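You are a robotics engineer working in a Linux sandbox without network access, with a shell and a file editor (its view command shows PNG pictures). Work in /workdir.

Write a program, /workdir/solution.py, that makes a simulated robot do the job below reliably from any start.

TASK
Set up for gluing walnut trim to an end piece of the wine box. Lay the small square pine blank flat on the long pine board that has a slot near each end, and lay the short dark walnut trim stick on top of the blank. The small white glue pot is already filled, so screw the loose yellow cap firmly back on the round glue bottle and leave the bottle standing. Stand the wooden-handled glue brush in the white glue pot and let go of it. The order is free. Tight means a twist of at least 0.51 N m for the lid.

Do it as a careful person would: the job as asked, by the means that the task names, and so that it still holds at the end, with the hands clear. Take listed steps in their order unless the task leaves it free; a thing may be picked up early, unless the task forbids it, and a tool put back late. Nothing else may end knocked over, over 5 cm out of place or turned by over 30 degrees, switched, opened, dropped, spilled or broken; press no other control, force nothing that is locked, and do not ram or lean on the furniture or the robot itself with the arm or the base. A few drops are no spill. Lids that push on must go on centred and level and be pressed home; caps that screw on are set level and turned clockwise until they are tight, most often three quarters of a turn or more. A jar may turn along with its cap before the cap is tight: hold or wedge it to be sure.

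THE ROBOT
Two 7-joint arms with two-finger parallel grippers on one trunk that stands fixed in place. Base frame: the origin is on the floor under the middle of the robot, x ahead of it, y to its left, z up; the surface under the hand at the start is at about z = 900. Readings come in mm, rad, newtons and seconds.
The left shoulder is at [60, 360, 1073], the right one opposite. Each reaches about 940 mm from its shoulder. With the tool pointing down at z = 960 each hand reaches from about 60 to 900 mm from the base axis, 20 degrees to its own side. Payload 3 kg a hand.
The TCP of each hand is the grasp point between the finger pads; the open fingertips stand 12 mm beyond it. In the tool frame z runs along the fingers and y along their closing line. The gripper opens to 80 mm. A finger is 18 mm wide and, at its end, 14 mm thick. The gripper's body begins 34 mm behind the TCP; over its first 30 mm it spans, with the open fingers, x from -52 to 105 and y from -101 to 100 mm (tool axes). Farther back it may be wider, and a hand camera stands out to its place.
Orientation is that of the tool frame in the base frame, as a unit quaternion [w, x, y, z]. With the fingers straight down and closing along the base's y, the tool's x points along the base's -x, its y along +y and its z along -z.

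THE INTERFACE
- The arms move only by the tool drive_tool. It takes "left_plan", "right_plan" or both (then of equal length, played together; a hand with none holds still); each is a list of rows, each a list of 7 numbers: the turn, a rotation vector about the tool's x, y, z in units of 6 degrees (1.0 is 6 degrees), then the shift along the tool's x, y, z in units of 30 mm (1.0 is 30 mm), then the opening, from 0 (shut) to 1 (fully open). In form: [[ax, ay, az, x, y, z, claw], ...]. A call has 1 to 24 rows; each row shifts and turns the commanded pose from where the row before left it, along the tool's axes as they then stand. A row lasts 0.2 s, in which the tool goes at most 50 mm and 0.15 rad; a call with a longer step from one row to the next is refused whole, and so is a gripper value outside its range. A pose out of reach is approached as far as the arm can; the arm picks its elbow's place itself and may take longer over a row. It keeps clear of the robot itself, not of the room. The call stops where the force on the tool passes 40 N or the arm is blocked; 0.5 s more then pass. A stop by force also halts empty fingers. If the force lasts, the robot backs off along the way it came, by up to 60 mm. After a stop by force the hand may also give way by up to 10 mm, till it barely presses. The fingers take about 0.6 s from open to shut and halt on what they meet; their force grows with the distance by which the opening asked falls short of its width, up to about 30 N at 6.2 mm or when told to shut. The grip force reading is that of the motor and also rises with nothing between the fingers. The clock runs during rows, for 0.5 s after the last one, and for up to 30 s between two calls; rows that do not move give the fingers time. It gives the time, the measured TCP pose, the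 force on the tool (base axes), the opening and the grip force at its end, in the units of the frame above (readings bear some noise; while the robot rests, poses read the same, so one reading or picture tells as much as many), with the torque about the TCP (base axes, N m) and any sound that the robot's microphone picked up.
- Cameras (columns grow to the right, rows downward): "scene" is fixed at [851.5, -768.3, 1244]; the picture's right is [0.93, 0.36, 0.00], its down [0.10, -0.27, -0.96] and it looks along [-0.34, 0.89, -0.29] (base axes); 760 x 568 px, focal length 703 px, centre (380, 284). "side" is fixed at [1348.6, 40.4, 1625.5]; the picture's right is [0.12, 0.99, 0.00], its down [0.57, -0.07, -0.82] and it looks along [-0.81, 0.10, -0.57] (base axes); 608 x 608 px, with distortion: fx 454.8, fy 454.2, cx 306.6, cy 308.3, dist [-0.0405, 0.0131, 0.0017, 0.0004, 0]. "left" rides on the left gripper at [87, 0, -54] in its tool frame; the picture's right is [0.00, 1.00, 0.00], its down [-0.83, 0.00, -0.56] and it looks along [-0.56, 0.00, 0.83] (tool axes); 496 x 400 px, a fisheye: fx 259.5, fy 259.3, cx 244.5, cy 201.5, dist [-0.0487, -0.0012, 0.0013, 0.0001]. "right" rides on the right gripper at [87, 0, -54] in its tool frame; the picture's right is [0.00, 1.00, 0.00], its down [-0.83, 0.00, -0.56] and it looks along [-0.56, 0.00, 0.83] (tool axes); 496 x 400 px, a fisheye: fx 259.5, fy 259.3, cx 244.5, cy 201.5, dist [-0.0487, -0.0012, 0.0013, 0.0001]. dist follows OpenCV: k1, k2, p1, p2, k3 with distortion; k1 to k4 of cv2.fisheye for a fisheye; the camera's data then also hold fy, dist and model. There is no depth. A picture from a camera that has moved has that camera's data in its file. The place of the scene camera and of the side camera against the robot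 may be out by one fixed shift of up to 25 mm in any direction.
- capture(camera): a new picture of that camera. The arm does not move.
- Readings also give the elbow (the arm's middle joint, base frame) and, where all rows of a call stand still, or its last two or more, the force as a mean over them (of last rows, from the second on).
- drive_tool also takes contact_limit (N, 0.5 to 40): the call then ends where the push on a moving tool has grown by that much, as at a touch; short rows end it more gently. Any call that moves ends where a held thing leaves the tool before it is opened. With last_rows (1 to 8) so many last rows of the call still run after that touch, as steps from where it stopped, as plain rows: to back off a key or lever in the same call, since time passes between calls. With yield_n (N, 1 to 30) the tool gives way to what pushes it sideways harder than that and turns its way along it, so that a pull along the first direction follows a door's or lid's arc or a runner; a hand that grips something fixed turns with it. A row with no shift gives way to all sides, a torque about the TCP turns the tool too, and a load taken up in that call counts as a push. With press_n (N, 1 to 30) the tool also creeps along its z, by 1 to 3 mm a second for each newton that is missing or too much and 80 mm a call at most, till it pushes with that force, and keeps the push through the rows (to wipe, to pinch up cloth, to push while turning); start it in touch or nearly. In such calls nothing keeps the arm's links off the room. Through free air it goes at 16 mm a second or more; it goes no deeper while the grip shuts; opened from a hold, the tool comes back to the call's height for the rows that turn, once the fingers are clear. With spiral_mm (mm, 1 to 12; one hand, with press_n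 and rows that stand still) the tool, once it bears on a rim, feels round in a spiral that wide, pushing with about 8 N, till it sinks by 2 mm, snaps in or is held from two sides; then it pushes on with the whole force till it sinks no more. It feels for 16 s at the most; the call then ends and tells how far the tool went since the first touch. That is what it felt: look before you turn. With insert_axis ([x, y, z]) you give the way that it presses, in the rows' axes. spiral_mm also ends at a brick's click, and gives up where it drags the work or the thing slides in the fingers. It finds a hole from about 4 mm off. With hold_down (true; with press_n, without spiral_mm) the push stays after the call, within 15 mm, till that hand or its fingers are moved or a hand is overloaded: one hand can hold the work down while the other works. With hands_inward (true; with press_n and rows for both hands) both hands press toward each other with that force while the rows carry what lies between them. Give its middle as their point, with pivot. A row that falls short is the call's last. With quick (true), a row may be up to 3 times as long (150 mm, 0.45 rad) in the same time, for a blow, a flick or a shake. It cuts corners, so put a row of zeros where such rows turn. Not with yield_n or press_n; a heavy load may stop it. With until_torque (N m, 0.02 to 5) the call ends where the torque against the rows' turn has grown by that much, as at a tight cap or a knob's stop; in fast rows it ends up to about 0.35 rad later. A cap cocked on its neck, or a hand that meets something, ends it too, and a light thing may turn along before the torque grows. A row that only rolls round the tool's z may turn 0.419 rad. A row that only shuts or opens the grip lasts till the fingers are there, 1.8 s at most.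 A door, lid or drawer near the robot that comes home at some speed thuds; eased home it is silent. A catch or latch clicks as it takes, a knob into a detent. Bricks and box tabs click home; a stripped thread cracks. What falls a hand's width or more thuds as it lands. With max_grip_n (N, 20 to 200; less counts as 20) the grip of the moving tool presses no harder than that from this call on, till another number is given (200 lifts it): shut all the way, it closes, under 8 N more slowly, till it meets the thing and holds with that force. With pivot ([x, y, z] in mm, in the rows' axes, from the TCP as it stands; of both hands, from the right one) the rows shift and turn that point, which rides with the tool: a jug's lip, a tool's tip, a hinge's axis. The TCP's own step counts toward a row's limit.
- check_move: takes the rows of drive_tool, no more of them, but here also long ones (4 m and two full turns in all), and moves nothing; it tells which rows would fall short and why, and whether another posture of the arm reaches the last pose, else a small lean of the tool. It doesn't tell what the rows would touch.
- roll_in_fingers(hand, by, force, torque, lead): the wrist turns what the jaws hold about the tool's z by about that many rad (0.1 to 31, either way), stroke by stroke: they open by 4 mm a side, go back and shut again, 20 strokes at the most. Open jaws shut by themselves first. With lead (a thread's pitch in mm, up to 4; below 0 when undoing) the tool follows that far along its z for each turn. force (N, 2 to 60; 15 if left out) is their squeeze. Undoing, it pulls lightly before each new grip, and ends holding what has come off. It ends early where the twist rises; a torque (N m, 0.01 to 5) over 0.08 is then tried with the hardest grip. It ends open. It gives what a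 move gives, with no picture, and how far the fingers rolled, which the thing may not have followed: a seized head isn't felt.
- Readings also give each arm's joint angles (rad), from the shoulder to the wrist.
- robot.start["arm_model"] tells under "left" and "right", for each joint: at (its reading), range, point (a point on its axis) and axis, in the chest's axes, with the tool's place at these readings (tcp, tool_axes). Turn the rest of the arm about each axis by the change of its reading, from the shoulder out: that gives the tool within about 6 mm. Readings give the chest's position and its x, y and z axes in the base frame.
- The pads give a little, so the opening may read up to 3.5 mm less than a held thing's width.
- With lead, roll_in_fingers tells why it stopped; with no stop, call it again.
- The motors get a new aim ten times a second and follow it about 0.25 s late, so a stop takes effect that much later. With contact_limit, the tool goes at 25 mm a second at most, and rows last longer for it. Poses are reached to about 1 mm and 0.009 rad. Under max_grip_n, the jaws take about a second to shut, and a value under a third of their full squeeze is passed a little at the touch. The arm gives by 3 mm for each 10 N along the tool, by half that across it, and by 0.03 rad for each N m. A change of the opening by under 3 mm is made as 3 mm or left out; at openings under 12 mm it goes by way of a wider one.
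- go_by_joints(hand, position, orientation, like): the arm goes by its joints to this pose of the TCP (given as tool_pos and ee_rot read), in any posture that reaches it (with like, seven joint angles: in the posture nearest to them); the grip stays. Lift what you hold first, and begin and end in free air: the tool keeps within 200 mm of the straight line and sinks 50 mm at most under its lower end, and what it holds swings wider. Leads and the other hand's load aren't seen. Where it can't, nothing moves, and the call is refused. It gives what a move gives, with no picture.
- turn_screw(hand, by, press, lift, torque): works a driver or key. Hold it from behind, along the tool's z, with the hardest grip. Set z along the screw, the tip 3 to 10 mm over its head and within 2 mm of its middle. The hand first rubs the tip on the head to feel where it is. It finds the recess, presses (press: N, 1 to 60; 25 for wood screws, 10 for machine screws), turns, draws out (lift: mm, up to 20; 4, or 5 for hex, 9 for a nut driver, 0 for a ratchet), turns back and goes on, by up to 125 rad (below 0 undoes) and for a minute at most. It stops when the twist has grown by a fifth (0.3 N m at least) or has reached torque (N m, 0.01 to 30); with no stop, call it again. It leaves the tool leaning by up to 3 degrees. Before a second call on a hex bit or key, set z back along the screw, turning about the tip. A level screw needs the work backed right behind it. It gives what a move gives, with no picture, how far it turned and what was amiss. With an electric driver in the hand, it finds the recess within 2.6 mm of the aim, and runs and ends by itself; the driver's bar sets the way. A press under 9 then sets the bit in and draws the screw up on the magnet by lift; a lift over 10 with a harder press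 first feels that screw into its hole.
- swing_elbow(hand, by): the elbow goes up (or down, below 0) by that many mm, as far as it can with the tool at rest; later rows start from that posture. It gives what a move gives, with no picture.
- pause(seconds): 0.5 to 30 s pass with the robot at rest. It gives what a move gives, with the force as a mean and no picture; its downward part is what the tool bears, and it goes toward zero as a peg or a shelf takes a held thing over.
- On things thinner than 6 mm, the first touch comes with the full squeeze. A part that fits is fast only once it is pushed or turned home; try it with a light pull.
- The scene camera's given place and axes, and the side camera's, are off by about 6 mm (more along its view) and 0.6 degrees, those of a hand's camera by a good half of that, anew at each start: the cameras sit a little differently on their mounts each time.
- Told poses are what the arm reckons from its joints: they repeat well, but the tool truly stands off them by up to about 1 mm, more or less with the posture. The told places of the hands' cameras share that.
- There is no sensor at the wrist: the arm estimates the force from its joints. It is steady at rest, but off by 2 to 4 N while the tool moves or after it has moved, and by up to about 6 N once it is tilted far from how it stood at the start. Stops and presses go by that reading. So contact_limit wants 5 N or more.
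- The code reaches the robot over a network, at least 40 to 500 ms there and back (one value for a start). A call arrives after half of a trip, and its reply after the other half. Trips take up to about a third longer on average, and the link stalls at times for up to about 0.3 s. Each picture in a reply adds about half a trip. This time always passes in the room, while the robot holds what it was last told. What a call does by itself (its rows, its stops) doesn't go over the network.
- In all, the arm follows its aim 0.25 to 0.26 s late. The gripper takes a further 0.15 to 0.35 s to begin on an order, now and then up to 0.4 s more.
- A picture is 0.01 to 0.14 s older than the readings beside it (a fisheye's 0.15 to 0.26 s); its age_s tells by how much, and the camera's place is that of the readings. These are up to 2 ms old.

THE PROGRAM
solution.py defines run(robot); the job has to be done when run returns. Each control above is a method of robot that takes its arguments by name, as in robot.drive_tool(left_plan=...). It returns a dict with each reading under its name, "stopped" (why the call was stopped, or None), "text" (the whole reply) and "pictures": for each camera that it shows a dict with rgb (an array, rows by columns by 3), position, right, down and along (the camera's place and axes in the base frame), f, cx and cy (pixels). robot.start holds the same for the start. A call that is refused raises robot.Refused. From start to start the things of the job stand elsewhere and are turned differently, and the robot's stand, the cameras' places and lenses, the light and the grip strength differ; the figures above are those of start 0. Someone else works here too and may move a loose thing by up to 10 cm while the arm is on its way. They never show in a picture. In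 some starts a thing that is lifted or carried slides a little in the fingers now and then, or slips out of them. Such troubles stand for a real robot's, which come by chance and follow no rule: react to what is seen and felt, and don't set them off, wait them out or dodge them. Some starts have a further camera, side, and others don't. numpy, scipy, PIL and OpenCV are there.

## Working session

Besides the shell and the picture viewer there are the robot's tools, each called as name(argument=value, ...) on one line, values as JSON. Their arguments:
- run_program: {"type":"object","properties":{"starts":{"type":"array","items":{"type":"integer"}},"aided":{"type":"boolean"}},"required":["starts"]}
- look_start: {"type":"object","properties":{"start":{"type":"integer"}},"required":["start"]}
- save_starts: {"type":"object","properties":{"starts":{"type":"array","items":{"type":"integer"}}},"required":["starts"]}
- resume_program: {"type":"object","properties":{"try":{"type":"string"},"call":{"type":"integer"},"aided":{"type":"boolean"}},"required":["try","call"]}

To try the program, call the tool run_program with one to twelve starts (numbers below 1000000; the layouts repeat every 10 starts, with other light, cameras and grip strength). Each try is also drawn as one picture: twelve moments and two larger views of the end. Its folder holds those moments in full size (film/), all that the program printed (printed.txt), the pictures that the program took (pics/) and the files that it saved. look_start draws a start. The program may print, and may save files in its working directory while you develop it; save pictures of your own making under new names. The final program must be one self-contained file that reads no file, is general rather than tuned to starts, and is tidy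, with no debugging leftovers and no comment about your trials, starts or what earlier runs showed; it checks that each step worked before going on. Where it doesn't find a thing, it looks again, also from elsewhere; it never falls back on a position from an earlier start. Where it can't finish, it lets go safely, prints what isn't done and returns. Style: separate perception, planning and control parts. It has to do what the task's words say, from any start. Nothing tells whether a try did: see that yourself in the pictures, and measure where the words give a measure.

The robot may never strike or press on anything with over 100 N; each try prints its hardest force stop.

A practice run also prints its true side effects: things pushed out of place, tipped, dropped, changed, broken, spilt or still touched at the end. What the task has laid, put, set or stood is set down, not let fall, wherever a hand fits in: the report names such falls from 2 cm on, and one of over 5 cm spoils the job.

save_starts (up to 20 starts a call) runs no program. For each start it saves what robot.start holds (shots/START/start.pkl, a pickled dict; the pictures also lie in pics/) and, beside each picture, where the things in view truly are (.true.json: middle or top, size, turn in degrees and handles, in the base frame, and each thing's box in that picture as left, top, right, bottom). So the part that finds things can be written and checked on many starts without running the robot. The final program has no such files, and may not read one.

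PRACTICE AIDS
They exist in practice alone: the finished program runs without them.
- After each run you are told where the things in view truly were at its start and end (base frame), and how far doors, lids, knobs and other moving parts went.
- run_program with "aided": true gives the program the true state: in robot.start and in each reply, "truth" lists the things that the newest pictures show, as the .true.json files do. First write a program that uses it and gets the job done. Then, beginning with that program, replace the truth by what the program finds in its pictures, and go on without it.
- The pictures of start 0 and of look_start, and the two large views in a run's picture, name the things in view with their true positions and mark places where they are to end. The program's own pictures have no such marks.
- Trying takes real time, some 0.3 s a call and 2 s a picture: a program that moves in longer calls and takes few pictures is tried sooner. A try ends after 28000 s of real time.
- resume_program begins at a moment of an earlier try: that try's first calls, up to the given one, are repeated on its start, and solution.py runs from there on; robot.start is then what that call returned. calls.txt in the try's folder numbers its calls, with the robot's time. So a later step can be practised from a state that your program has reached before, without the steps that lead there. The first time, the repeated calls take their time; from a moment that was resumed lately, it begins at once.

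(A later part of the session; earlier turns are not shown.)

```bash
cd /workdir/dev; cat p9_job.py
```

```text
# ---------------------------------------------------------------- the job: its steps

ATTEMPTS = 6
DRAG_FORCE, SHORT_DRAG = 12.0, 60.0
SAG = 0.6
TIGHT, FIRM = 0.51, 0.68


@dataclass(frozen=True)
class Step:
    """A part of the job: the things that it needs, how to do it, whether it is done and whether it may begin."""
    what: str
    names: tuple
    do: Callable
    done: Callable
    ready: Callable = lambda: True


class Job(Watcher):
    def __init__(self, robot):
        super().__init__(robot)
        self.bottle_first, self.bottle_home, self.twist = True, None, 0.0

    def take(self, name, plans):
        """Grips a thing from above."""
        plan = self.approach(plans, name)
        self.rig.jaws(plan.hand, plan.stops["grip"].opening)
        self.go(plan, "above", pace=STEADY, within=1.5)
        self.watch(plan.hand, roughly=name)
        self.go(plan, "grip", pace=SLOW, within=0.8)
        self.grip(plan.hand, name, WIDTHS[self.things[name].name])
        return plan

    def transfer(self, name, plans, onto=None):
        """Picks a thing up and sets it down."""
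        plan = self.take(name, plans)
        self.go(plan, "lift", "via", "over", pace=CAREFUL)
        self.watch(plan.hand, roughly=onto, load=plan.stops["over"].load)
        plan = self.renewed(plan, "over")
        self.rig.lower(plan.hand, plan["set"])
        self.release(plan.hand, plan.stops["away"].opening)
        frame = plan["set"] @ plan["grip"].inverse() @ self.things[name].frame
        self.things[name] = Thing(self.things[name].name, frame.p, bearing(frame.R[:, 0]))
        self.go(plan, "away", pace=STEADY, within=10)
        self.withdraw(plan.hand)

    def make_room(self, find_plan, names):
        """Gives what `find_plan` finds; if need be, one of the named things is moved first so that it finds something."""
        if found := find_plan():
            return found
        for name in (name for name in names if name in self.things and self.things[name].name in WIDTHS):
            swings = (0, 60, -60, 120, -120) if name == "brush" else (0,)
            for place, swing in itertools.islice(itertools.product(self.ways.spare_places(name), swings), 40):
                place = replace(place, yaw=place.yaw + swing)
                turns = (0, 40, -40, 80, -80) if name in ROUND else (0,)
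                moves = self.ways.moves(name, [(partial(replace, place, yaw=place.yaw + by), abs(by) / 100) for by in turns])
                with self.space.supposing(**{name: place}):
                    found = find_plan()
                if found and self.best(moves):
                    if name == "bottle":
                        self.bottle_home = self.bottle_home or self.things[name]
                    self.transfer(name, self.feasible(moves))
                    return found
        raise Impasse("there is no room to work")

    def holdings(self, cappings):
        """The ways to hold the bottle that leave the other hand one of the `cappings`, the best pair first."""
        holders = [hand for hand in HANDS if self.best(cappings(other(hand)))]
        found = []
        for hold in itertools.islice(self.feasible(self.ways.bottle_holdings(holders)), 24):
            links, hand = np.split(self.planner.body(hold.hand, hold.postures["grip"]), [-len(HAND_HULL)])
            with self.space.supposing(holder=Balls(hand)):
                capping = self.best(cappings(other(hold.hand)), bodies={hold.hand: links})
            if capping:
                found.append(replace(hold, cost=hold.cost + capping.cost))
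            if len(found) == 8 or found and found[-1].cost < hold.cost + 1:
                break
        return sorted(found, key=lambda hold: hold.cost)

    def hold_bottle(self, cappings):
        """Holds the bottle with one hand and tells which hand is free."""
        hold = self.approach(self.holdings(cappings), "bottle")
        self.go(hold, "front", pace=STEADY, within=2)
        self.go(hold, "grip", pace=SLOW, within=1.2)
        self.grip(hold.hand, "bottle", SIZES["bottle"][0])
        self.things["holder"] = Balls(self.body(hold.hand)[-len(HAND_HULL):])
        return other(hold.hand)

    def bottle_handy(self):
        """Whether one hand can hold the bottle while the other turns a cap on it."""
        with self.space.supposing(cap=None):
            return bool(self.holdings(self.ways.regrips))

    def cap_bottle(self):
        self.make_room(self.bottle_handy, ("bottle",))
        if "cap" in self.things:
            self.make_room(lambda: self.holdings(self.ways.cappings), ("cap",))
            plan = self.seat_cap(self.hold_bottle(self.ways.cappings))
        else:
            plan = self.approach(self.feasible(self.ways.regrips(self.hold_bottle(self.ways.regrips))), "bottle")
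            self.go(plan, "over", pace=STEADY, within=1.0)
        self.twist = self.screw(plan)
        self.let_go()
        self.check_bottle()

    def seat_cap(self, hand):
        """Fetches the cap and sets it level on the neck."""
        plan = self.take("cap", self.feasible(self.ways.cappings(hand)))
        self.go(plan, "lift", "near", pace=CAREFUL)
        self.watch(hand, "bottle", load=plan.stops["near"].load)
        plan = self.renewed(plan, "near")
        self.go(plan, "over", pace=STEADY, within=0.6)
        self.rig.drive(hand, self.rig.pose(hand).line_to(plan["seat"].raised(15), 3, 1), contact_limit=10)
        for spiral in ({}, {"spiral_mm": 5}, {"spiral_mm": 8}):
            self.rig.press(hand, 8, 8, **spiral)
            if self.rig.pose(hand).p[2] < plan["seat"].p[2] + 9.5:
                del self.held[hand], self.things["cap"]
                self.things["bottle"] = replace(self.things["bottle"], name="capped bottle")
                return plan
        raise Trouble("the cap does not go over the neck")

    def screw(self, plan):
        """Turns the seated cap clockwise, stroke by stroke, until it is tight; gives the twist reached."""
        hand, twists = plan.hand, [0.0]
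        start = Pose(at_height(self.rig.pose(hand).p, plan["seat"].p[2] - 1), plan["seat"].R)
        for _ in range(7):
            self.rig.jaws(hand, 52)
            self.rig.move(hand, start, STEADY, 1.2)
            if self.rig.jaws(hand, 0) < WIDTHS["cap"] - 4:
                raise Trouble("the cap is not on the neck")
            pose = self.rig.pose(hand)
            if self.rig.drive(hand, pose.line_to(pose.swung(UP, 15 - STROKE), 1, 4), press_n=8, until_torque=0.45):
                twists.append(self.rig.tighten(hand, FIRM))
            if max(twists) >= FIRM or len(twists) > 3:
                break
        self.rig.jaws(hand, 60)
        return max(twists)

    def check_bottle(self):
        """Looks whether the bottle has its cap on, and finds the cap if not."""
        self.inspect("bottle")
        bottle = self.things["bottle"]
        if "bottle" in self.missing and bottle.name == "capped bottle":
            self.things.update(bottle=replace(bottle, name="bottle"), cap=Thing("cap", bottle.foot))
            self.twist = 0.0
            self.inspect("bottle", "cap")

    def return_bottle(self):
        home = self.bottle_home
        places = [(partial(replace, self.things["bottle"], foot=home.foot, yaw=home.yaw + by), abs(by) / 20) for by in (0, -15, 15)]
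        self.transfer("bottle", self.feasible(self.ways.moves("bottle", places)))
        self.inspect("bottle")
        if np.linalg.norm(self.things["bottle"].foot - home.foot) < 25:
            self.bottle_home = None

    def drag(self, plans):
        """Slides the blank. It lags behind the fingers, so only a short drag is taken right up to the bench's edge."""
        plan = self.approach(self.feasible(plans), "blank")
        hand, goal = plan.hand, plan.draft.args[1]
        self.rig.jaws(hand, plan.stops["touch"].opening)
        self.go(plan, "above", pace=STEADY, within=1.5)
        self.watch(hand, roughly="blank")
        self.rig.drive(hand, self.rig.pose(hand).line_to(plan["touch"].raised(4), 4, 1), contact_limit=12)
        self.rig.press(hand, DRAG_FORCE)
        sunk = plan["touch"].p[2] - self.rig.pose(hand).p[2]
        if sunk > 10:
            raise Trouble("the fingers have missed the blank")
        way = ["clear", "via", "short"] + ["end"] * (plan["touch"].gap(plan["end"])[0] < SHORT_DRAG)
        self.rig.slide(hand, [plan[name].raised(-sunk) for name in way], DRAG_FORCE)
        frame = self.rig.pose(hand) @ plan["end"].inverse() @ goal.frame
        self.things["blank"] = Thing("blank", at_height(frame.p, goal.foot[2]), bearing(frame.R[:, 0]))
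        self.rig.move(hand, self.rig.pose(hand).raised(25), SLOW, 12)
        self.rig.jaws(hand, 80)
        self.rig.move(hand, self.rig.pose(hand).raised(75), within=15)
        found = self.remeasure(hand, "blank")
        self.withdraw(hand)
        if not found:
            self.inspect("blank")

    def edge_place(self):
        """The place at the bench's edge that the blank is best dragged to, to be laid from there."""
        found = []
        for taking in itertools.islice(self.feasible(self.ways.edge_takings()), 60):
            hand, place, side, roll = taking.draft.args
            with self.space.supposing(blank=place):
                laying = self.best(self.ways.blank_layings([hand], [side], [roll]))
            dragging = laying and self.best(self.ways.blank_drags(place))
            if dragging:
                found.append((taking.cost + laying.cost + dragging.cost, place))
            if len(found) == 8:
                break
        return min(found, key=lambda entry: entry[0])[1] if found else None

    def lay_blank(self):
        """The blank is too wide for the jaws, so it is slid over the bench's edge and taken by its faces."""
        for _ in range(7):
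            blank, board = self.things["blank"], self.things["board"]
            centring = self.ways.blank_drags(Thing("blank", board.top, blank.yaw + wrap(board.yaw - blank.yaw, 90)))
            if "blank" in self.missing or self.lies_on("blank", "board", 14, 8):
                return
            if not blank.level:
                self.drag(self.ways.levelling_drags())
            elif blank.foot[2] > BENCH + 2:
                if self.blank_laid() and not self.best(centring):
                    return
                self.drag(centring)
                self.inspect("board", "blank")
            elif self.best(self.ways.blank_layings()):
                self.lift_blank()
            else:
                self.drag(self.ways.blank_drags(self.make_room(self.edge_place, ("trim", "cap", "brush", "bottle"))))

    def lift_blank(self):
        plan = self.approach(self.feasible(self.ways.blank_layings()), "blank", measure=False)
        self.rig.jaws(plan.hand, plan.stops["grip"].opening)
        self.go(plan, "front", pace=STEADY, within=1.5)
        self.go(plan, "grip", pace=4, within=1.0)
        self.grip(plan.hand, "blank", WIDTHS["blank"])
        self.go(plan, "lift", "tipping", "tipped", pace=STEADY)
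        self.go(plan, "via", "over", pace=CAREFUL)
        self.watch(plan.hand, roughly="board", load=plan.stops["over"].load)
        plan = self.renewed(plan, "over")
        self.rig.lower(plan.hand, plan["set"])
        self.release(plan.hand, 45)
        self.rig.jaws(plan.hand, 80)
        self.things["blank"] = Thing("blank", self.things["board"].top, self.things["board"].yaw)
        self.go(plan, "steep", pace=8, within=1.5)
        self.go(plan, "low", "out", pace=3, within=1.5)
        self.go(plan, "away", pace=STEADY)
        self.withdraw(plan.hand)
        self.inspect("board", "blank")

    def lay_trim(self):
        self.make_room(lambda: self.best(self.ways.trim_layings()), ("trim", "bottle"))
        self.transfer("trim", self.feasible(self.ways.trim_layings()), onto="blank")
        self.inspect("blank", "trim")

    def stand_brush(self):
        self.make_room(lambda: self.best(self.ways.brush_standings()), ("brush", "bottle"))
        plan = self.take("brush", self.feasible(self.ways.brush_standings()))
        hand, axis = plan.hand, plan["grip"].R.T @ heading(self.things["brush"].yaw)
        dip = -np.degrees(np.arcsin((self.rig.pose(hand).R @ axis)[2]))
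        self.go(plan, "lift", "turning", "turned", pace=CAREFUL)
        self.watch(hand, roughly="pot", load=plan.stops["turned"].load)
        plan = self.renewed(plan, "turned")
        self.go(plan, "tipped", "near", pace=CAREFUL)
        self.go(plan, "over", pace=STEADY, within=1.0)
        upright = plan["set"].swung(np.cross(UP, -plan["set"].R[:, 2]), dip - SAG)
        rim = SIZES["pot"][2] - POT_FLOOR
        floor = self.rig.touch_down(hand, upright, [rim + 4, rim - 3], np.arange(10.5, -5, -1.0))
        if floor is None or floor > 9:
            raise Trouble("the brush does not come down on the pot's floor")
        self.rig.move(hand, upright.raised(floor + 1.2), SLOW, 0.6)
        self.rig.ease_open(hand)
        self.release(hand, plan.stops["away"].opening)
        self.things["brush"] = Thing("upright brush", self.things["pot"].foot + UP * POT_FLOOR)
        self.go(plan, "away", pace=8)
        self.withdraw(plan.hand)
        self.check_brush()

    def check_brush(self):
        """Looks whether the brush stands in the pot, and finds it if not."""
        pot = self.things["pot"]
        if sum(handle_shows(view, pot) for view in self.views_round(pot.top)) < 2:
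            self.things["brush"] = Thing("brush", pot.foot)
            self.inspect("pot", "brush")

    def put_back(self, hand):
        """Takes what the hand carries back the way it came."""
        trail = self.trails[hand]
        while len(trail) > 1:
            self.rig.move(hand, trail.pop(), STEADY, 10)
        self.rig.lower(hand, trail[0])

    def let_go(self):
        """Puts back what is still carried and takes the hands clear, the one that holds the bottle last."""
        for hand in sorted(HANDS, key=lambda hand: self.held.get(hand) == "bottle"):
            name = self.held.get(hand)
            if name and self.rig.jaws(hand, 0, 4) < 4:
                self.things[name] = Thing(self.things[name].name, at_height(self.rig.pose(hand).carry([0, 0, 20]), BENCH))
            elif name:
                self.put_back(hand)
            if self.rig.claws[hand] == 0:
                self.release(hand, self.openings[hand])
            if not self.held:
                self.things.pop("holder", None)
            self.withdraw(hand)
            if self.held:
                self.rest(hand)

    def clear_up(self):
        for _ in range(4):
            with suppress(Trouble):
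                return self.let_go()

    def lies_on(self, name, base, along, across):
        offset = self.things[base].frame.local(self.things[name].foot) - UP * SIZES[base][2]
        return self.things[name].level and bool((np.abs(offset) < [along, across, 2]).all())

    def blank_laid(self):
        return self.lies_on("blank", "board", 30, 16)

    def steps(self):
        """The brush comes last, as it is the easiest to upset; a bottle that has to be carried waits for a clear bench."""
        bottle = [Step("screwing the cap tight", ("bottle", "cap"), self.cap_bottle, lambda: self.twist >= TIGHT),
                  Step("putting the bottle back", ("bottle",), self.return_bottle, lambda: self.bottle_home is None)]
        wood = [Step("laying the blank on the board", ("board", "blank"), self.lay_blank, self.blank_laid),
                Step("laying the trim on the blank", ("board", "blank", "trim"), self.lay_trim,
                     partial(self.lies_on, "trim", "blank", 15, 15), self.blank_laid)]
        brush = [Step("standing the brush in the pot", ("pot", "brush"), self.stand_brush,
                      lambda: self.things["brush"].name == "upright brush")]
        return (bottle + wood if self.bottle_first else wood + bottle) + brush

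    def is_done(self, step):
        return not self.missing.intersection(step.names) and step.done()

    def is_due(self, step):
        return not self.missing.intersection(step.names) and not step.done() and step.ready()

    def check(self, names):
        """Looks again at the named things."""
        due = [name for name in names if name in self.things]
        if "bottle" in due:
            self.check_bottle()
        if "brush" in due and self.things["brush"].name == "upright brush":
            self.check_brush()
        due = [name for name in due if name != "bottle" and self.things[name].name in OUTLINES]
        while due:
            together = [name for name in due if np.linalg.norm(self.things[name].foot - self.things[due[0]].foot) < 100]
            self.inspect(*together)
            due = [name for name in due if name not in together]

    def attempt(self, step):
        """Tries a step until it is done, clearing up and looking again after any trouble."""
        troubled = False
        for _ in range(ATTEMPTS):
            try:
                if troubled:
                    self.check(step.names)
                troubled = False
                if not self.is_due(step):
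                    return
                step.do()
            except Trouble as trouble:
                print(f"While {step.what}: {trouble}.")
                troubled = True
                self.clear_up()
                if isinstance(trouble, Impasse):
                    return
            if self.held:
                raise Trouble("a hand cannot be freed")

    def work(self):
        self.survey()
        self.bottle_first = "bottle" in self.missing or self.bottle_handy()
        for _ in range(3):
            for step in self.steps():
                self.attempt(step)
            self.check(THINGS)
            if not any(map(self.is_due, self.steps())):
                return


def run(robot):
    job = Job(robot)
    try:
        job.work()
    except Trouble as trouble:
        print(f"Stopped: {trouble}.")
        job.clear_up()
    for name in sorted(job.missing):
        print(f"The {name} is not to be seen.")
    for step in job.steps():
        if not job.is_done(step):
            print(f"Not done: {step.what}.")
```

```bash
cd /workdir/dev; cat p0_base.py p7_rig.py p8_worker.py
```

```text
"""Sets up for gluing: blank on the board, trim on the blank, cap on the bottle, brush in the pot.

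The file has four parts: perception (pictures to places), planning (places to motions),
control (motions to robot calls) and the job (the steps, their checks and retries).
Lengths are in mm, angles in degrees unless they are joint angles.
"""
import heapq
import itertools
from contextlib import contextmanager, suppress
from dataclasses import dataclass, field, replace
from functools import cache, cached_property, partial
from typing import Callable

import cv2
import numpy as np
from scipy import ndimage, optimize
from scipy.spatial.transform import Rotation

HANDS = ("left", "right")
UP = np.array([0.0, 0.0, 1.0])
BENCH = 900.0


class Trouble(Exception):
    """A step went otherwise than planned."""


class Impasse(Trouble):
    """No plan works with the things where they are."""


def other(hand):
    return HANDS[1 - HANDS.index(hand)]


def unit(vector):
    return np.asarray(vector, float) / np.linalg.norm(vector)


def heading(degrees):
    return np.array([np.cos(np.radians(degrees)), np.sin(np.radians(degrees)), 0.0])


def bearing(vector):
    return float(np.degrees(np.arctan2(vector[1], vector[0])))


def wrap(degrees, period=360.0):
    return (degrees + period / 2) % period - period / 2


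def turn(axis, degrees):
    return Rotation.from_rotvec(unit(axis) * np.radians(degrees)).as_matrix()


def at_height(point, z):
    return np.array([point[0], point[1], z], float)


@dataclass(frozen=True)
class Pose:
    """A place and an orientation, whose axes are the columns of R."""
    p: np.ndarray
    R: np.ndarray

    @staticmethod
    def facing(point, z, x):
        z = unit(z)
        x = unit(x - z * (x @ z))
        return Pose(np.asarray(point, float), np.column_stack([x, np.cross(z, x), z]))

    @staticmethod
    def down(point, yaw, lean=0.0):
        """Fingers down, the camera looking towards `yaw`; `lean` swings the fingers to the camera's side."""
        return Pose(np.asarray(point, float), Pose.facing(point, -UP, -heading(yaw)).R @ turn([0, 1, 0], lean))

    def __matmul__(self, inner):
        return Pose(self.p + self.R @ inner.p, self.R @ inner.R)

    def inverse(self):
        return Pose(-self.R.T @ self.p, self.R.T)

    def carry(self, points):
        return np.asarray(points, float) @ self.R.T + self.p

    def local(self, points):
        return (np.asarray(points, float) - self.p) @ self.R

    def shifted(self, by):
        return Pose(self.p + by, self.R)

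    def raised(self, by):
        return self.shifted(UP * by)

    def backed(self, by):
        return self.shifted(-self.R[:, 2] * by)

    def swung(self, axis, degrees, about=None):
        about = self.p if about is None else about
        rotation = turn(axis, degrees)
        return Pose(about + rotation @ (self.p - about), rotation @ self.R)

    def gap(self, to):
        """The distance and the angle to another pose."""
        cosine = (np.trace(self.R.T @ to.R) - 1) / 2
        return float(np.linalg.norm(to.p - self.p)), float(np.degrees(np.arccos(np.clip(cosine, -1, 1))))

    def line_to(self, to, step, angle_step):
        """Evenly spaced poses from just after this one up to the other."""
        distance, angle = self.gap(to)
        count = max(1, int(np.ceil(max(distance / step, angle / angle_step))))
        shares = np.arange(1, count + 1) / count
        whole = Rotation.from_matrix(self.R.T @ to.R).as_rotvec()
        turns = Rotation.from_rotvec(shares[:, None] * whole).as_matrix()
        return [Pose(self.p + share * (to.p - self.p), self.R @ part) for share, part in zip(shares, turns)]


# ---------------------------------------------------------------- control

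BRISK, CAREFUL, STEADY, SLOW = 32.0, 22.0, 14.0, 5.0


class Rig:
    """The robot's calls, in terms of poses. Paces are in mm for each row."""

    def __init__(self, robot):
        self.robot, self.readings = robot, dict(robot.start)
        self.claws = {hand: min(1.0, self.width(hand) / 80) for hand in HANDS}
        self.mounts = {hand: Pose(np.zeros(3), np.eye(3)) for hand in HANDS}

    def call(self, control, **arguments):
        try:
            reply = getattr(self.robot, control)(**arguments)
        except self.robot.Refused as refusal:
            raise Trouble(f"{control} was refused: {refusal}") from refusal
        self.readings.update(reply)
        return reply

    def pose(self, hand):
        w, x, y, z = self.readings[hand + "_ee_rot"]
        return Pose(np.array(self.readings[hand + "_tool_pos"], float), Rotation.from_quat([x, y, z, w]).as_matrix())

    def posture(self, hand):
        return np.array(self.readings[hand + "_joint angles"], float)

    def width(self, hand):
        return float(self.readings[hand + "_width"])

    def rows(self, hand, poses):
        rows = []
        for before, after in zip([self.pose(hand)] + poses, poses):
            step = before.inverse() @ after
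            spin = Rotation.from_matrix(step.R).as_rotvec() / np.radians(6)
            rows.append([float(value) for value in (*spin, *step.p / 30, self.claws[hand])])
        return rows

    def drive(self, hand, poses, **options):
        """Runs the tool through closely spaced poses; tells why it was stopped, if it was."""
        rows = self.rows(hand, poses)
        for first in range(0, len(rows), 24):
            stopped = self.call("drive_tool", **{hand + "_plan": rows[first:first + 24]}, **options)["stopped"]
            if stopped:
                return stopped
        return None

    def move(self, hand, goal, pace=BRISK, within=4.0):
        """Goes straight to a pose through free air, and corrects until it is there."""
        for _ in range(4):
            stopped = self.drive(hand, self.pose(hand).line_to(goal, pace, min(8.0, pace / 2)))
            if stopped:
                raise Trouble(f"the {hand} hand was stopped: {stopped}")
            distance, angle = self.pose(hand).gap(goal)
            if distance <= within and angle <= max(within / 2, 0.3):
                return
            pace = min(pace, STEADY)
        if distance > max(within, 2.5) or angle > max(within, 2):
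            raise Trouble(f"the {hand} hand fell short by {distance:.0f} mm and {angle:.0f} degrees")

    def jaws(self, hand, opening, rows=1):
        """Sets the opening (0 grips) and gives the width reached."""
        self.claws[hand] = min(1.0, opening / 80)
        self.drive(hand, [self.pose(hand)] * rows)
        return self.width(hand)

    def swing(self, hand, pose, posture):
        """Goes by the joints to a posture nearby; tells whether the robot agreed to."""
        x, y, z, w = Rotation.from_matrix(pose.R).as_quat().tolist()
        try:
            reply = self.call("go_by_joints", hand=hand, position=pose.p.tolist(), orientation=[w, x, y, z], like=posture.tolist())
        except Trouble:
            return False
        if reply["stopped"]:
            raise Trouble(f"the {hand} arm was stopped: {reply['stopped']}")
        return True

    def press(self, hand, force, rows=6, **options):
        """Creeps along the fingers until they push with this force."""
        return self.drive(hand, [self.pose(hand)] * rows, press_n=force, **options)

    def slide(self, hand, poses, force):
        """Draws the pressing fingers through these poses, as far as they get."""
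        way = [self.pose(hand)]
        for pose in poses:
            way += way[-1].line_to(pose, 9, 3)
        self.drive(hand, way[1:] + way[-1:] * 2, press_n=force)

    def lower(self, hand, pose):
        """Sets down what the hand holds; if that has slid in the fingers, it meets its support early."""
        height = self.pose(hand).p[2] - pose.p[2]
        self.move(hand, pose.raised(np.clip(height, 0, 14)), STEADY, 1.5)
        self.drive(hand, self.pose(hand).line_to(pose, 2.5, 1), contact_limit=12)
        if self.pose(hand).p[2] > pose.p[2] + 11:
            raise Trouble("something is in the way of setting down")

    def borne(self, hand):
        """The upward force on the tool at rest."""
        return self.call("pause", seconds=0.6)[hand + "_mean force"][2]

    def twist(self, hand, count=8):
        """The torque about the vertical on the tool at rest."""
        return float(np.mean([self.call("pause", seconds=0.5)[hand + "_moment"][2] for _ in range(count)]))

    def tighten(self, hand, wanted):
        """Turns clockwise in small steps until the twist, measured at rest, is the one wanted; gives the twist reached."""
        slack, twist = self.twist(hand), 0.0
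        for _ in range(4):
            self.drive(hand, [self.pose(hand).swung(UP, -2)])
            twist = max(twist, self.twist(hand) - slack)
            if twist >= wanted:
                break
        return twist

    def touch_down(self, hand, pose, *flights):
        """Lowers what the hand holds through flights of heights over a pose; gives the height at which it is borne, if it is."""
        for first, *heights in flights:
            self.move(hand, pose.raised(first), SLOW, 0.8)
            free = self.borne(hand)
            for height in heights:
                self.drive(hand, self.pose(hand).line_to(pose.raised(height), 2, 1))
                if self.borne(hand) - free > 3:
                    return self.pose(hand).p[2] - pose.p[2]
        return None

    def ease_open(self, hand):
        """Lets go without a jolt: the pads first only just leave what they hold."""
        width = self.width(hand)
        self.jaws(hand, width + 1.7, 12)
        self.jaws(hand, width + 5, 6)

    def look(self, hand):
        self.call("pause", seconds=0.5)
        return View(hand, self.call("capture", camera=hand)["pictures"][hand], self.width(hand), self.mounts)
# ---------------------------------------------------------------- the job: moving about and keeping track of things

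THINGS = ("board", "bottle", "pot", "cap", "brush", "trim", "blank")


class Mover:
    """Moves the arms along checked ways."""

    def __init__(self, robot):
        self.rig = Rig(robot)
        chest = Pose(np.array(robot.start["chest position"], float), np.array(robot.start["chest axes"], float).T)
        self.arms = {hand: Arm(robot.start["arm_model"][hand], chest) for hand in HANDS}
        self.planner = Planner(self.arms)
        self.ways = Ways(self.planner)
        self.rests = {hand: self.rest_posture(hand) for hand in HANDS}
        self.held = {}
        self.trails = {hand: [] for hand in HANDS}
        self.openings = {hand: 80.0 for hand in HANDS}

    @property
    def space(self):
        return self.planner.space

    @property
    def things(self):
        return self.space.things

    def rest_posture(self, hand):
        arm = self.arms[hand]
        outward = 50 * np.sign(arm.shoulder[1])
        pose = Pose.down(at_height(arm.shoulder + 380 * heading(outward), 1330), outward)
        return min(arm.postures(pose), key=lambda posture: abs(posture[2]) + abs(posture[4]))

    def body(self, hand):
        return self.planner.body(hand, self.rig.posture(hand))

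    def obstacle(self, hand):
        """An arm as it stands in the other's way; a hand that holds something is a thing of its own."""
        return self.body(hand)[:-len(HAND_HULL)] if hand in self.held else self.body(hand)

    def feasible(self, plans, bodies=None):
        """The plans that work, with the other arm at rest unless it holds something or its body is given."""
        usual = {hand: self.obstacle(hand) if hand in self.held else self.planner.body(hand, self.rests[hand]) for hand in HANDS}
        return self.planner.feasible(plans, {hand: self.rig.posture(hand) for hand in HANDS}, usual | (bodies or {}))

    def best(self, plans, bodies=None):
        return next(self.feasible(plans, bodies), None)

    def passable(self, hand, stops):
        return self.planner.passable(hand, stops, self.rig.posture(hand), self.obstacle(other(hand)))

    def travel(self, hand, goal):
        """Brings the arm to a posture in short hops; tells whether there was a way."""
        arm = self.arms[hand]
        for _ in range(4):
            start = self.rig.posture(hand)
            route = self.planner.route(hand, start, goal, Stop(None, self.rig.width(hand)), self.body(other(hand)))
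            if route is None:
                return False
            hops = []
            for a, b in zip([start] + route, route):
                count = int((np.abs(b - a) / [0.7, 0.6, 0.7, 0.7, 1.0, 0.9, 2.0]).max()) + 1
                hops += list(np.linspace(a, b, count + 1)[1:])
            for done, hop in enumerate(hops, 1):
                if not self.rig.swing(hand, arm.pose(hop), hop):
                    if not self.passable(hand, {"here": Stop(self.rig.pose(hand)), "there": Stop(arm.pose(hop))}):
                        return False
                    self.rig.drive(hand, self.rig.pose(hand).line_to(arm.pose(hop), BRISK, 8))
                if done < len(hops) and np.abs(self.rig.posture(hand) - hop).max() > 0.3:
                    break
            else:
                return self.rig.pose(hand).gap(arm.pose(goal))[0] < 25
        return False

    def rest(self, hand):
        if np.abs(self.rig.posture(hand) - self.rests[hand]).max() > 0.3 and not self.travel(hand, self.rests[hand]):
            raise Trouble(f"the {hand} arm finds no way to its rest")

    def onward(self, plan, after):
        """The rest of a plan from where the arm is and with the things where they are now known to be; None if it fails."""
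        stops = plan.draft()
        if stops is None:
            return None
        remaining = dict(itertools.dropwhile(lambda item: item[0] != after, stops.items()))
        remaining[after] = replace(stops[after], pose=self.rig.pose(plan.hand))
        return replace(plan, stops=stops) if self.passable(plan.hand, remaining) else None

    def begin(self, plans):
        """Brings a hand to the first stop of the first plan that it finds a way to and can go on with."""
        for plan in itertools.islice(plans, 8):
            if other(plan.hand) not in self.held:
                self.rest(other(plan.hand))
            first = next(iter(plan.stops))
            if self.travel(plan.hand, plan.postures[first]) and self.onward(plan, first):
                return plan
        return None

    def go(self, plan, *names, pace=BRISK, within=4.0):
        for name in names:
            self.rig.move(plan.hand, plan[name], pace, within)
            self.trails[plan.hand].append(plan[name])

    def grip(self, hand, name, width):
        self.openings[hand] = self.rig.width(hand)
        reached = self.rig.jaws(hand, 0)
        if not width - 6 < reached < width + 3:
            self.rig.jaws(hand, self.openings[hand])
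            raise Trouble(f"the fingers closed to {reached:.0f} mm on the {name}")
        self.held[hand], self.trails[hand] = name, [self.rig.pose(hand)]

    def release(self, hand, opening):
        self.rig.jaws(hand, min(opening, self.rig.width(hand) + 7))
        self.held.pop(hand, None)
        self.rig.jaws(hand, opening)

    def withdraw(self, hand):
        """Backs the hand out and lifts it into free air."""
        pose, opening = self.rig.pose(hand), self.rig.width(hand)
        top = ENTRY + 40 * (1 + pose.R[2, 2])
        if pose.p[2] < top - 25:
            near = tuple(name for name, thing in self.things.items()
                         if thing.distance(pose.carry(hand_balls(opening)[:, :3])).min() < 4)
            exits = [self.exit_stops(hand, back, top - lower, near) for lower in (0, 30, 60, 90) for back in (30, 0, 70)]
            plan = Plan(hand, None, stops=next((stops for stops in exits if self.passable(hand, stops)), exits[6]))
            self.go(plan, "back", pace=STEADY, within=20)
            self.go(plan, "up", pace=CAREFUL, within=40)
        self.rig.jaws(hand, 80)

    def exit_stops(self, hand, back, height, touching):
        pose = self.rig.pose(hand)
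        stop = partial(Stop, opening=self.rig.width(hand), touching=touching)
        return {"here": stop(pose), "back": stop(pose.backed(back)), "up": stop(self.ways.entry(hand, pose.backed(back), height).pose)}


class Watcher(Mover):
    """Finds the things and keeps track of where they are."""

    def __init__(self, robot):
        super().__init__(robot)
        self.missing, self.doubted = set(THINGS), set()

    def stations(self, shift):
        """Places for survey pictures on a triangular lattice: (hand, eye, yaw)."""
        stations = []
        for row, column in itertools.product(range(-1, 5), range(-6, 7)):
            eye = np.array([50 + 170.0 * row + shift, 200.0 * column + 100 * (row % 2) + shift, SURVEY_HEIGHT])
            hand = "left" if eye[1] >= 0 else "right"
            outward = (eye - self.arms[hand].shoulder)[:2]
            if 260 < np.linalg.norm(outward) < 770 and (row > 0 or abs(eye[1]) > 500):
                yaw = bearing(outward) + (180 if np.linalg.norm(outward) > 600 else 90 * (column % 3 - 1))
                stations.append((hand, eye, yaw))
        return stations

    def visit(self, stations):
        views = []
        for hand in HANDS:
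            left = [station[1:] for station in stations if station[0] == hand]
            while left:
                eye, yaw = left.pop(int(np.argmin([np.linalg.norm(eye - self.rig.pose(hand).p) for eye, _ in left])))
                if self.begin(self.feasible(self.ways.surveys(hand, eye, yaw))):
                    views.append(self.rig.look(hand))
        return views

    @staticmethod
    def overlooks(bench, eye):
        top = bench.grid.points(BENCH)[bench.bare]
        return bench.depth(eye) > -120 and np.linalg.norm((top - eye)[:, :2], axis=1).min() < 220

    def survey(self):
        """Maps the bench outwards from where the hands start, and finds the things on it."""
        starts = [self.rig.pose(hand) for hand in HANDS]
        for hand, pose in zip(HANDS, starts):
            self.rig.move(hand, Pose(at_height(pose.p, 1300), pose.R), within=15)
        stations, views = self.stations(0), []
        due = [n for n, (_, eye, _) in enumerate(stations) if min(np.linalg.norm((eye - pose.p)[:2]) for pose in starts) < 240]
        visited = set()
        while due:
            views += self.visit([stations[n] for n in due])
            visited.update(due)
            calibrate(views, self.rig.mounts)
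            bench = map_bench(views)
            due = [n for n, (_, eye, _) in enumerate(stations) if n not in visited and self.overlooks(bench, eye)]
        self.planner.space = Space(bench)
        calibrate(views + self.low_views(), self.rig.mounts)
        found = {}
        for shift in (None, 60, -60):
            views = views if shift is None else self.sweep(shift)
            for name in (name for name in THINGS if name not in found):
                thing = search(views, name, bench.whole(2.5), found, bench)
                found.update({name: thing} if certain(thing) else {})
            self.missing -= set(found)
            if not self.missing:
                break
        self.planner.space = Space(bench, found)

    def sweep(self, shift):
        """New survey pictures of the whole bench."""
        return self.visit([station for station in self.stations(shift) if self.overlooks(self.space.bench, station[1])])

    def low_views(self):
        """Close pictures of bare bench from opposite sides, which pin down the cameras' places."""
        views = []
        for hand, side in itertools.product(HANDS, (-1, 1)):
            plan = self.begin(self.feasible(self.ways.dips(hand, side)))
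            if plan:
                self.go(plan, "low")
                views.append(self.rig.look(hand))
                self.go(plan, "entry")
        return views

    def others(self, name):
        return {each: self.things[each] for each in THINGS if each in self.things and each != name}

    def locate(self, views, name, grid):
        """The best match for a thing: where it was, or else on the grid; several views also show it if it lies tilted."""
        others = {each: thing for each, thing in self.others(name).items()
                  if thing.name not in OUTLINES or not refuted(fit(views, thing), 0.25)}
        kind, bench = self.things[name].name, self.space.bench
        found = [fit(views, self.things[name])]
        if not plausible(found[0], others, bench):
            found = [Thing(kind, np.zeros(3))]
        if merit(found[0]) < 0.9:
            found.append(search(views, kind, grid, others, bench))
        if len(views) > 1 and kind in TILTS and not any(certain(thing, 0.1) for thing in found):
            found.append(search(views, kind, grid, others, bench, TILTS[kind]))
        return max(found, key=merit)

    def surroundings(self, name, radius):
        return Grid.around(self.things[name].foot, radius, 2.5)

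    def views_round(self, point, swing=0):
        views = []
        first = bearing(point - self.arms[HANDS[int(point[1] < 0)]].shoulder) + swing
        for yaw in (first - 120, first, first + 120):
            plan = self.begin(self.feasible(self.ways.looks(point, yaw)))
            views += [self.rig.look(plan.hand)] if plan else []
        return views

    def inspect(self, *names):
        """Looks round the first thing's last place, then from further sides, then over the whole bench, until all are found."""
        point, views, due = self.things[names[0]].foot, [], list(names)
        for swing in (0, 60, None):
            views += self.sweep(self.planner.random.uniform(-60, 60)) if swing is None else self.views_round(point, swing)
            for name in list(due) * bool(views):
                thing = self.locate(views, name, self.space.bench.whole(2.5) if swing is None else self.surroundings(name, 200))
                if certain(thing):
                    self.things[name] = thing
                    due.remove(name)
            if not due:
                break
        self.missing = self.missing.difference(names).union(due)

    def remeasure(self, hand, name):
        """Finds a thing anew in one picture; tells whether it could."""
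        thing = self.locate([self.rig.look(hand)], name, self.surroundings(name, 60))
        if certain(thing):
            self.things[name] = thing
        return certain(thing)

    def watch(self, hand, exactly=None, roughly=None, load=NO_LOAD):
        """Looks once and notes what has been moved. A named thing must still be where it was, and may be measured anew.

        A mere doubt about a thing halts the work only once, since some things are hard to make out from some sides."""
        view = self.rig.look(hand)
        if len(load):
            view.hide(self.rig.pose(hand).carry(load[:, :3]))
        for name, known in self.others(self.held.get(hand)).items():
            ray, wanted = known.top - view.pose.p, name in (exactly, roughly)
            if known.name not in OUTLINES or not (wanted or np.linalg.norm(ray[:2]) < min(-2.2 * ray[2], 400)):
                continue
            seen = fit([view], known)
            if name == exactly and certain(seen):
                self.things[name] = seen
            if certain(seen) or not refuted(seen, 0.6) or (seen.sighted < 0.65 and not wanted):
                continue
            elsewhere = self.locate([view], name, self.surroundings(name, 140))
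            if certain(elsewhere, 0.12):
                self.things[name] = elsewhere
            elif refuted(seen, 0.45) and wanted and (name not in self.doubted or name == exactly and refuted(seen, 0.25)):
                self.doubted.add(name)
            else:
                continue
            if wanted:
                raise Trouble(f"the {name} is not where it was")

    def approach(self, plans, name, measure=True):
        """Brings a hand to the hover stop of a plan, checking by sight on the way that the plan still holds."""
        plan = self.begin(plans)
        if plan is None:
            raise Trouble(f"no way to the {name} was found")
        self.watch(plan.hand)
        plan = self.renewed(plan, "entry")
        self.go(plan, "hover", within=6)
        self.watch(plan.hand, exactly=name if measure else None)
        return self.renewed(plan, "hover")

    def renewed(self, plan, after):
        plan = self.onward(plan, after)
        if plan is None:
            raise Trouble("the way on is blocked")
        return plan
```

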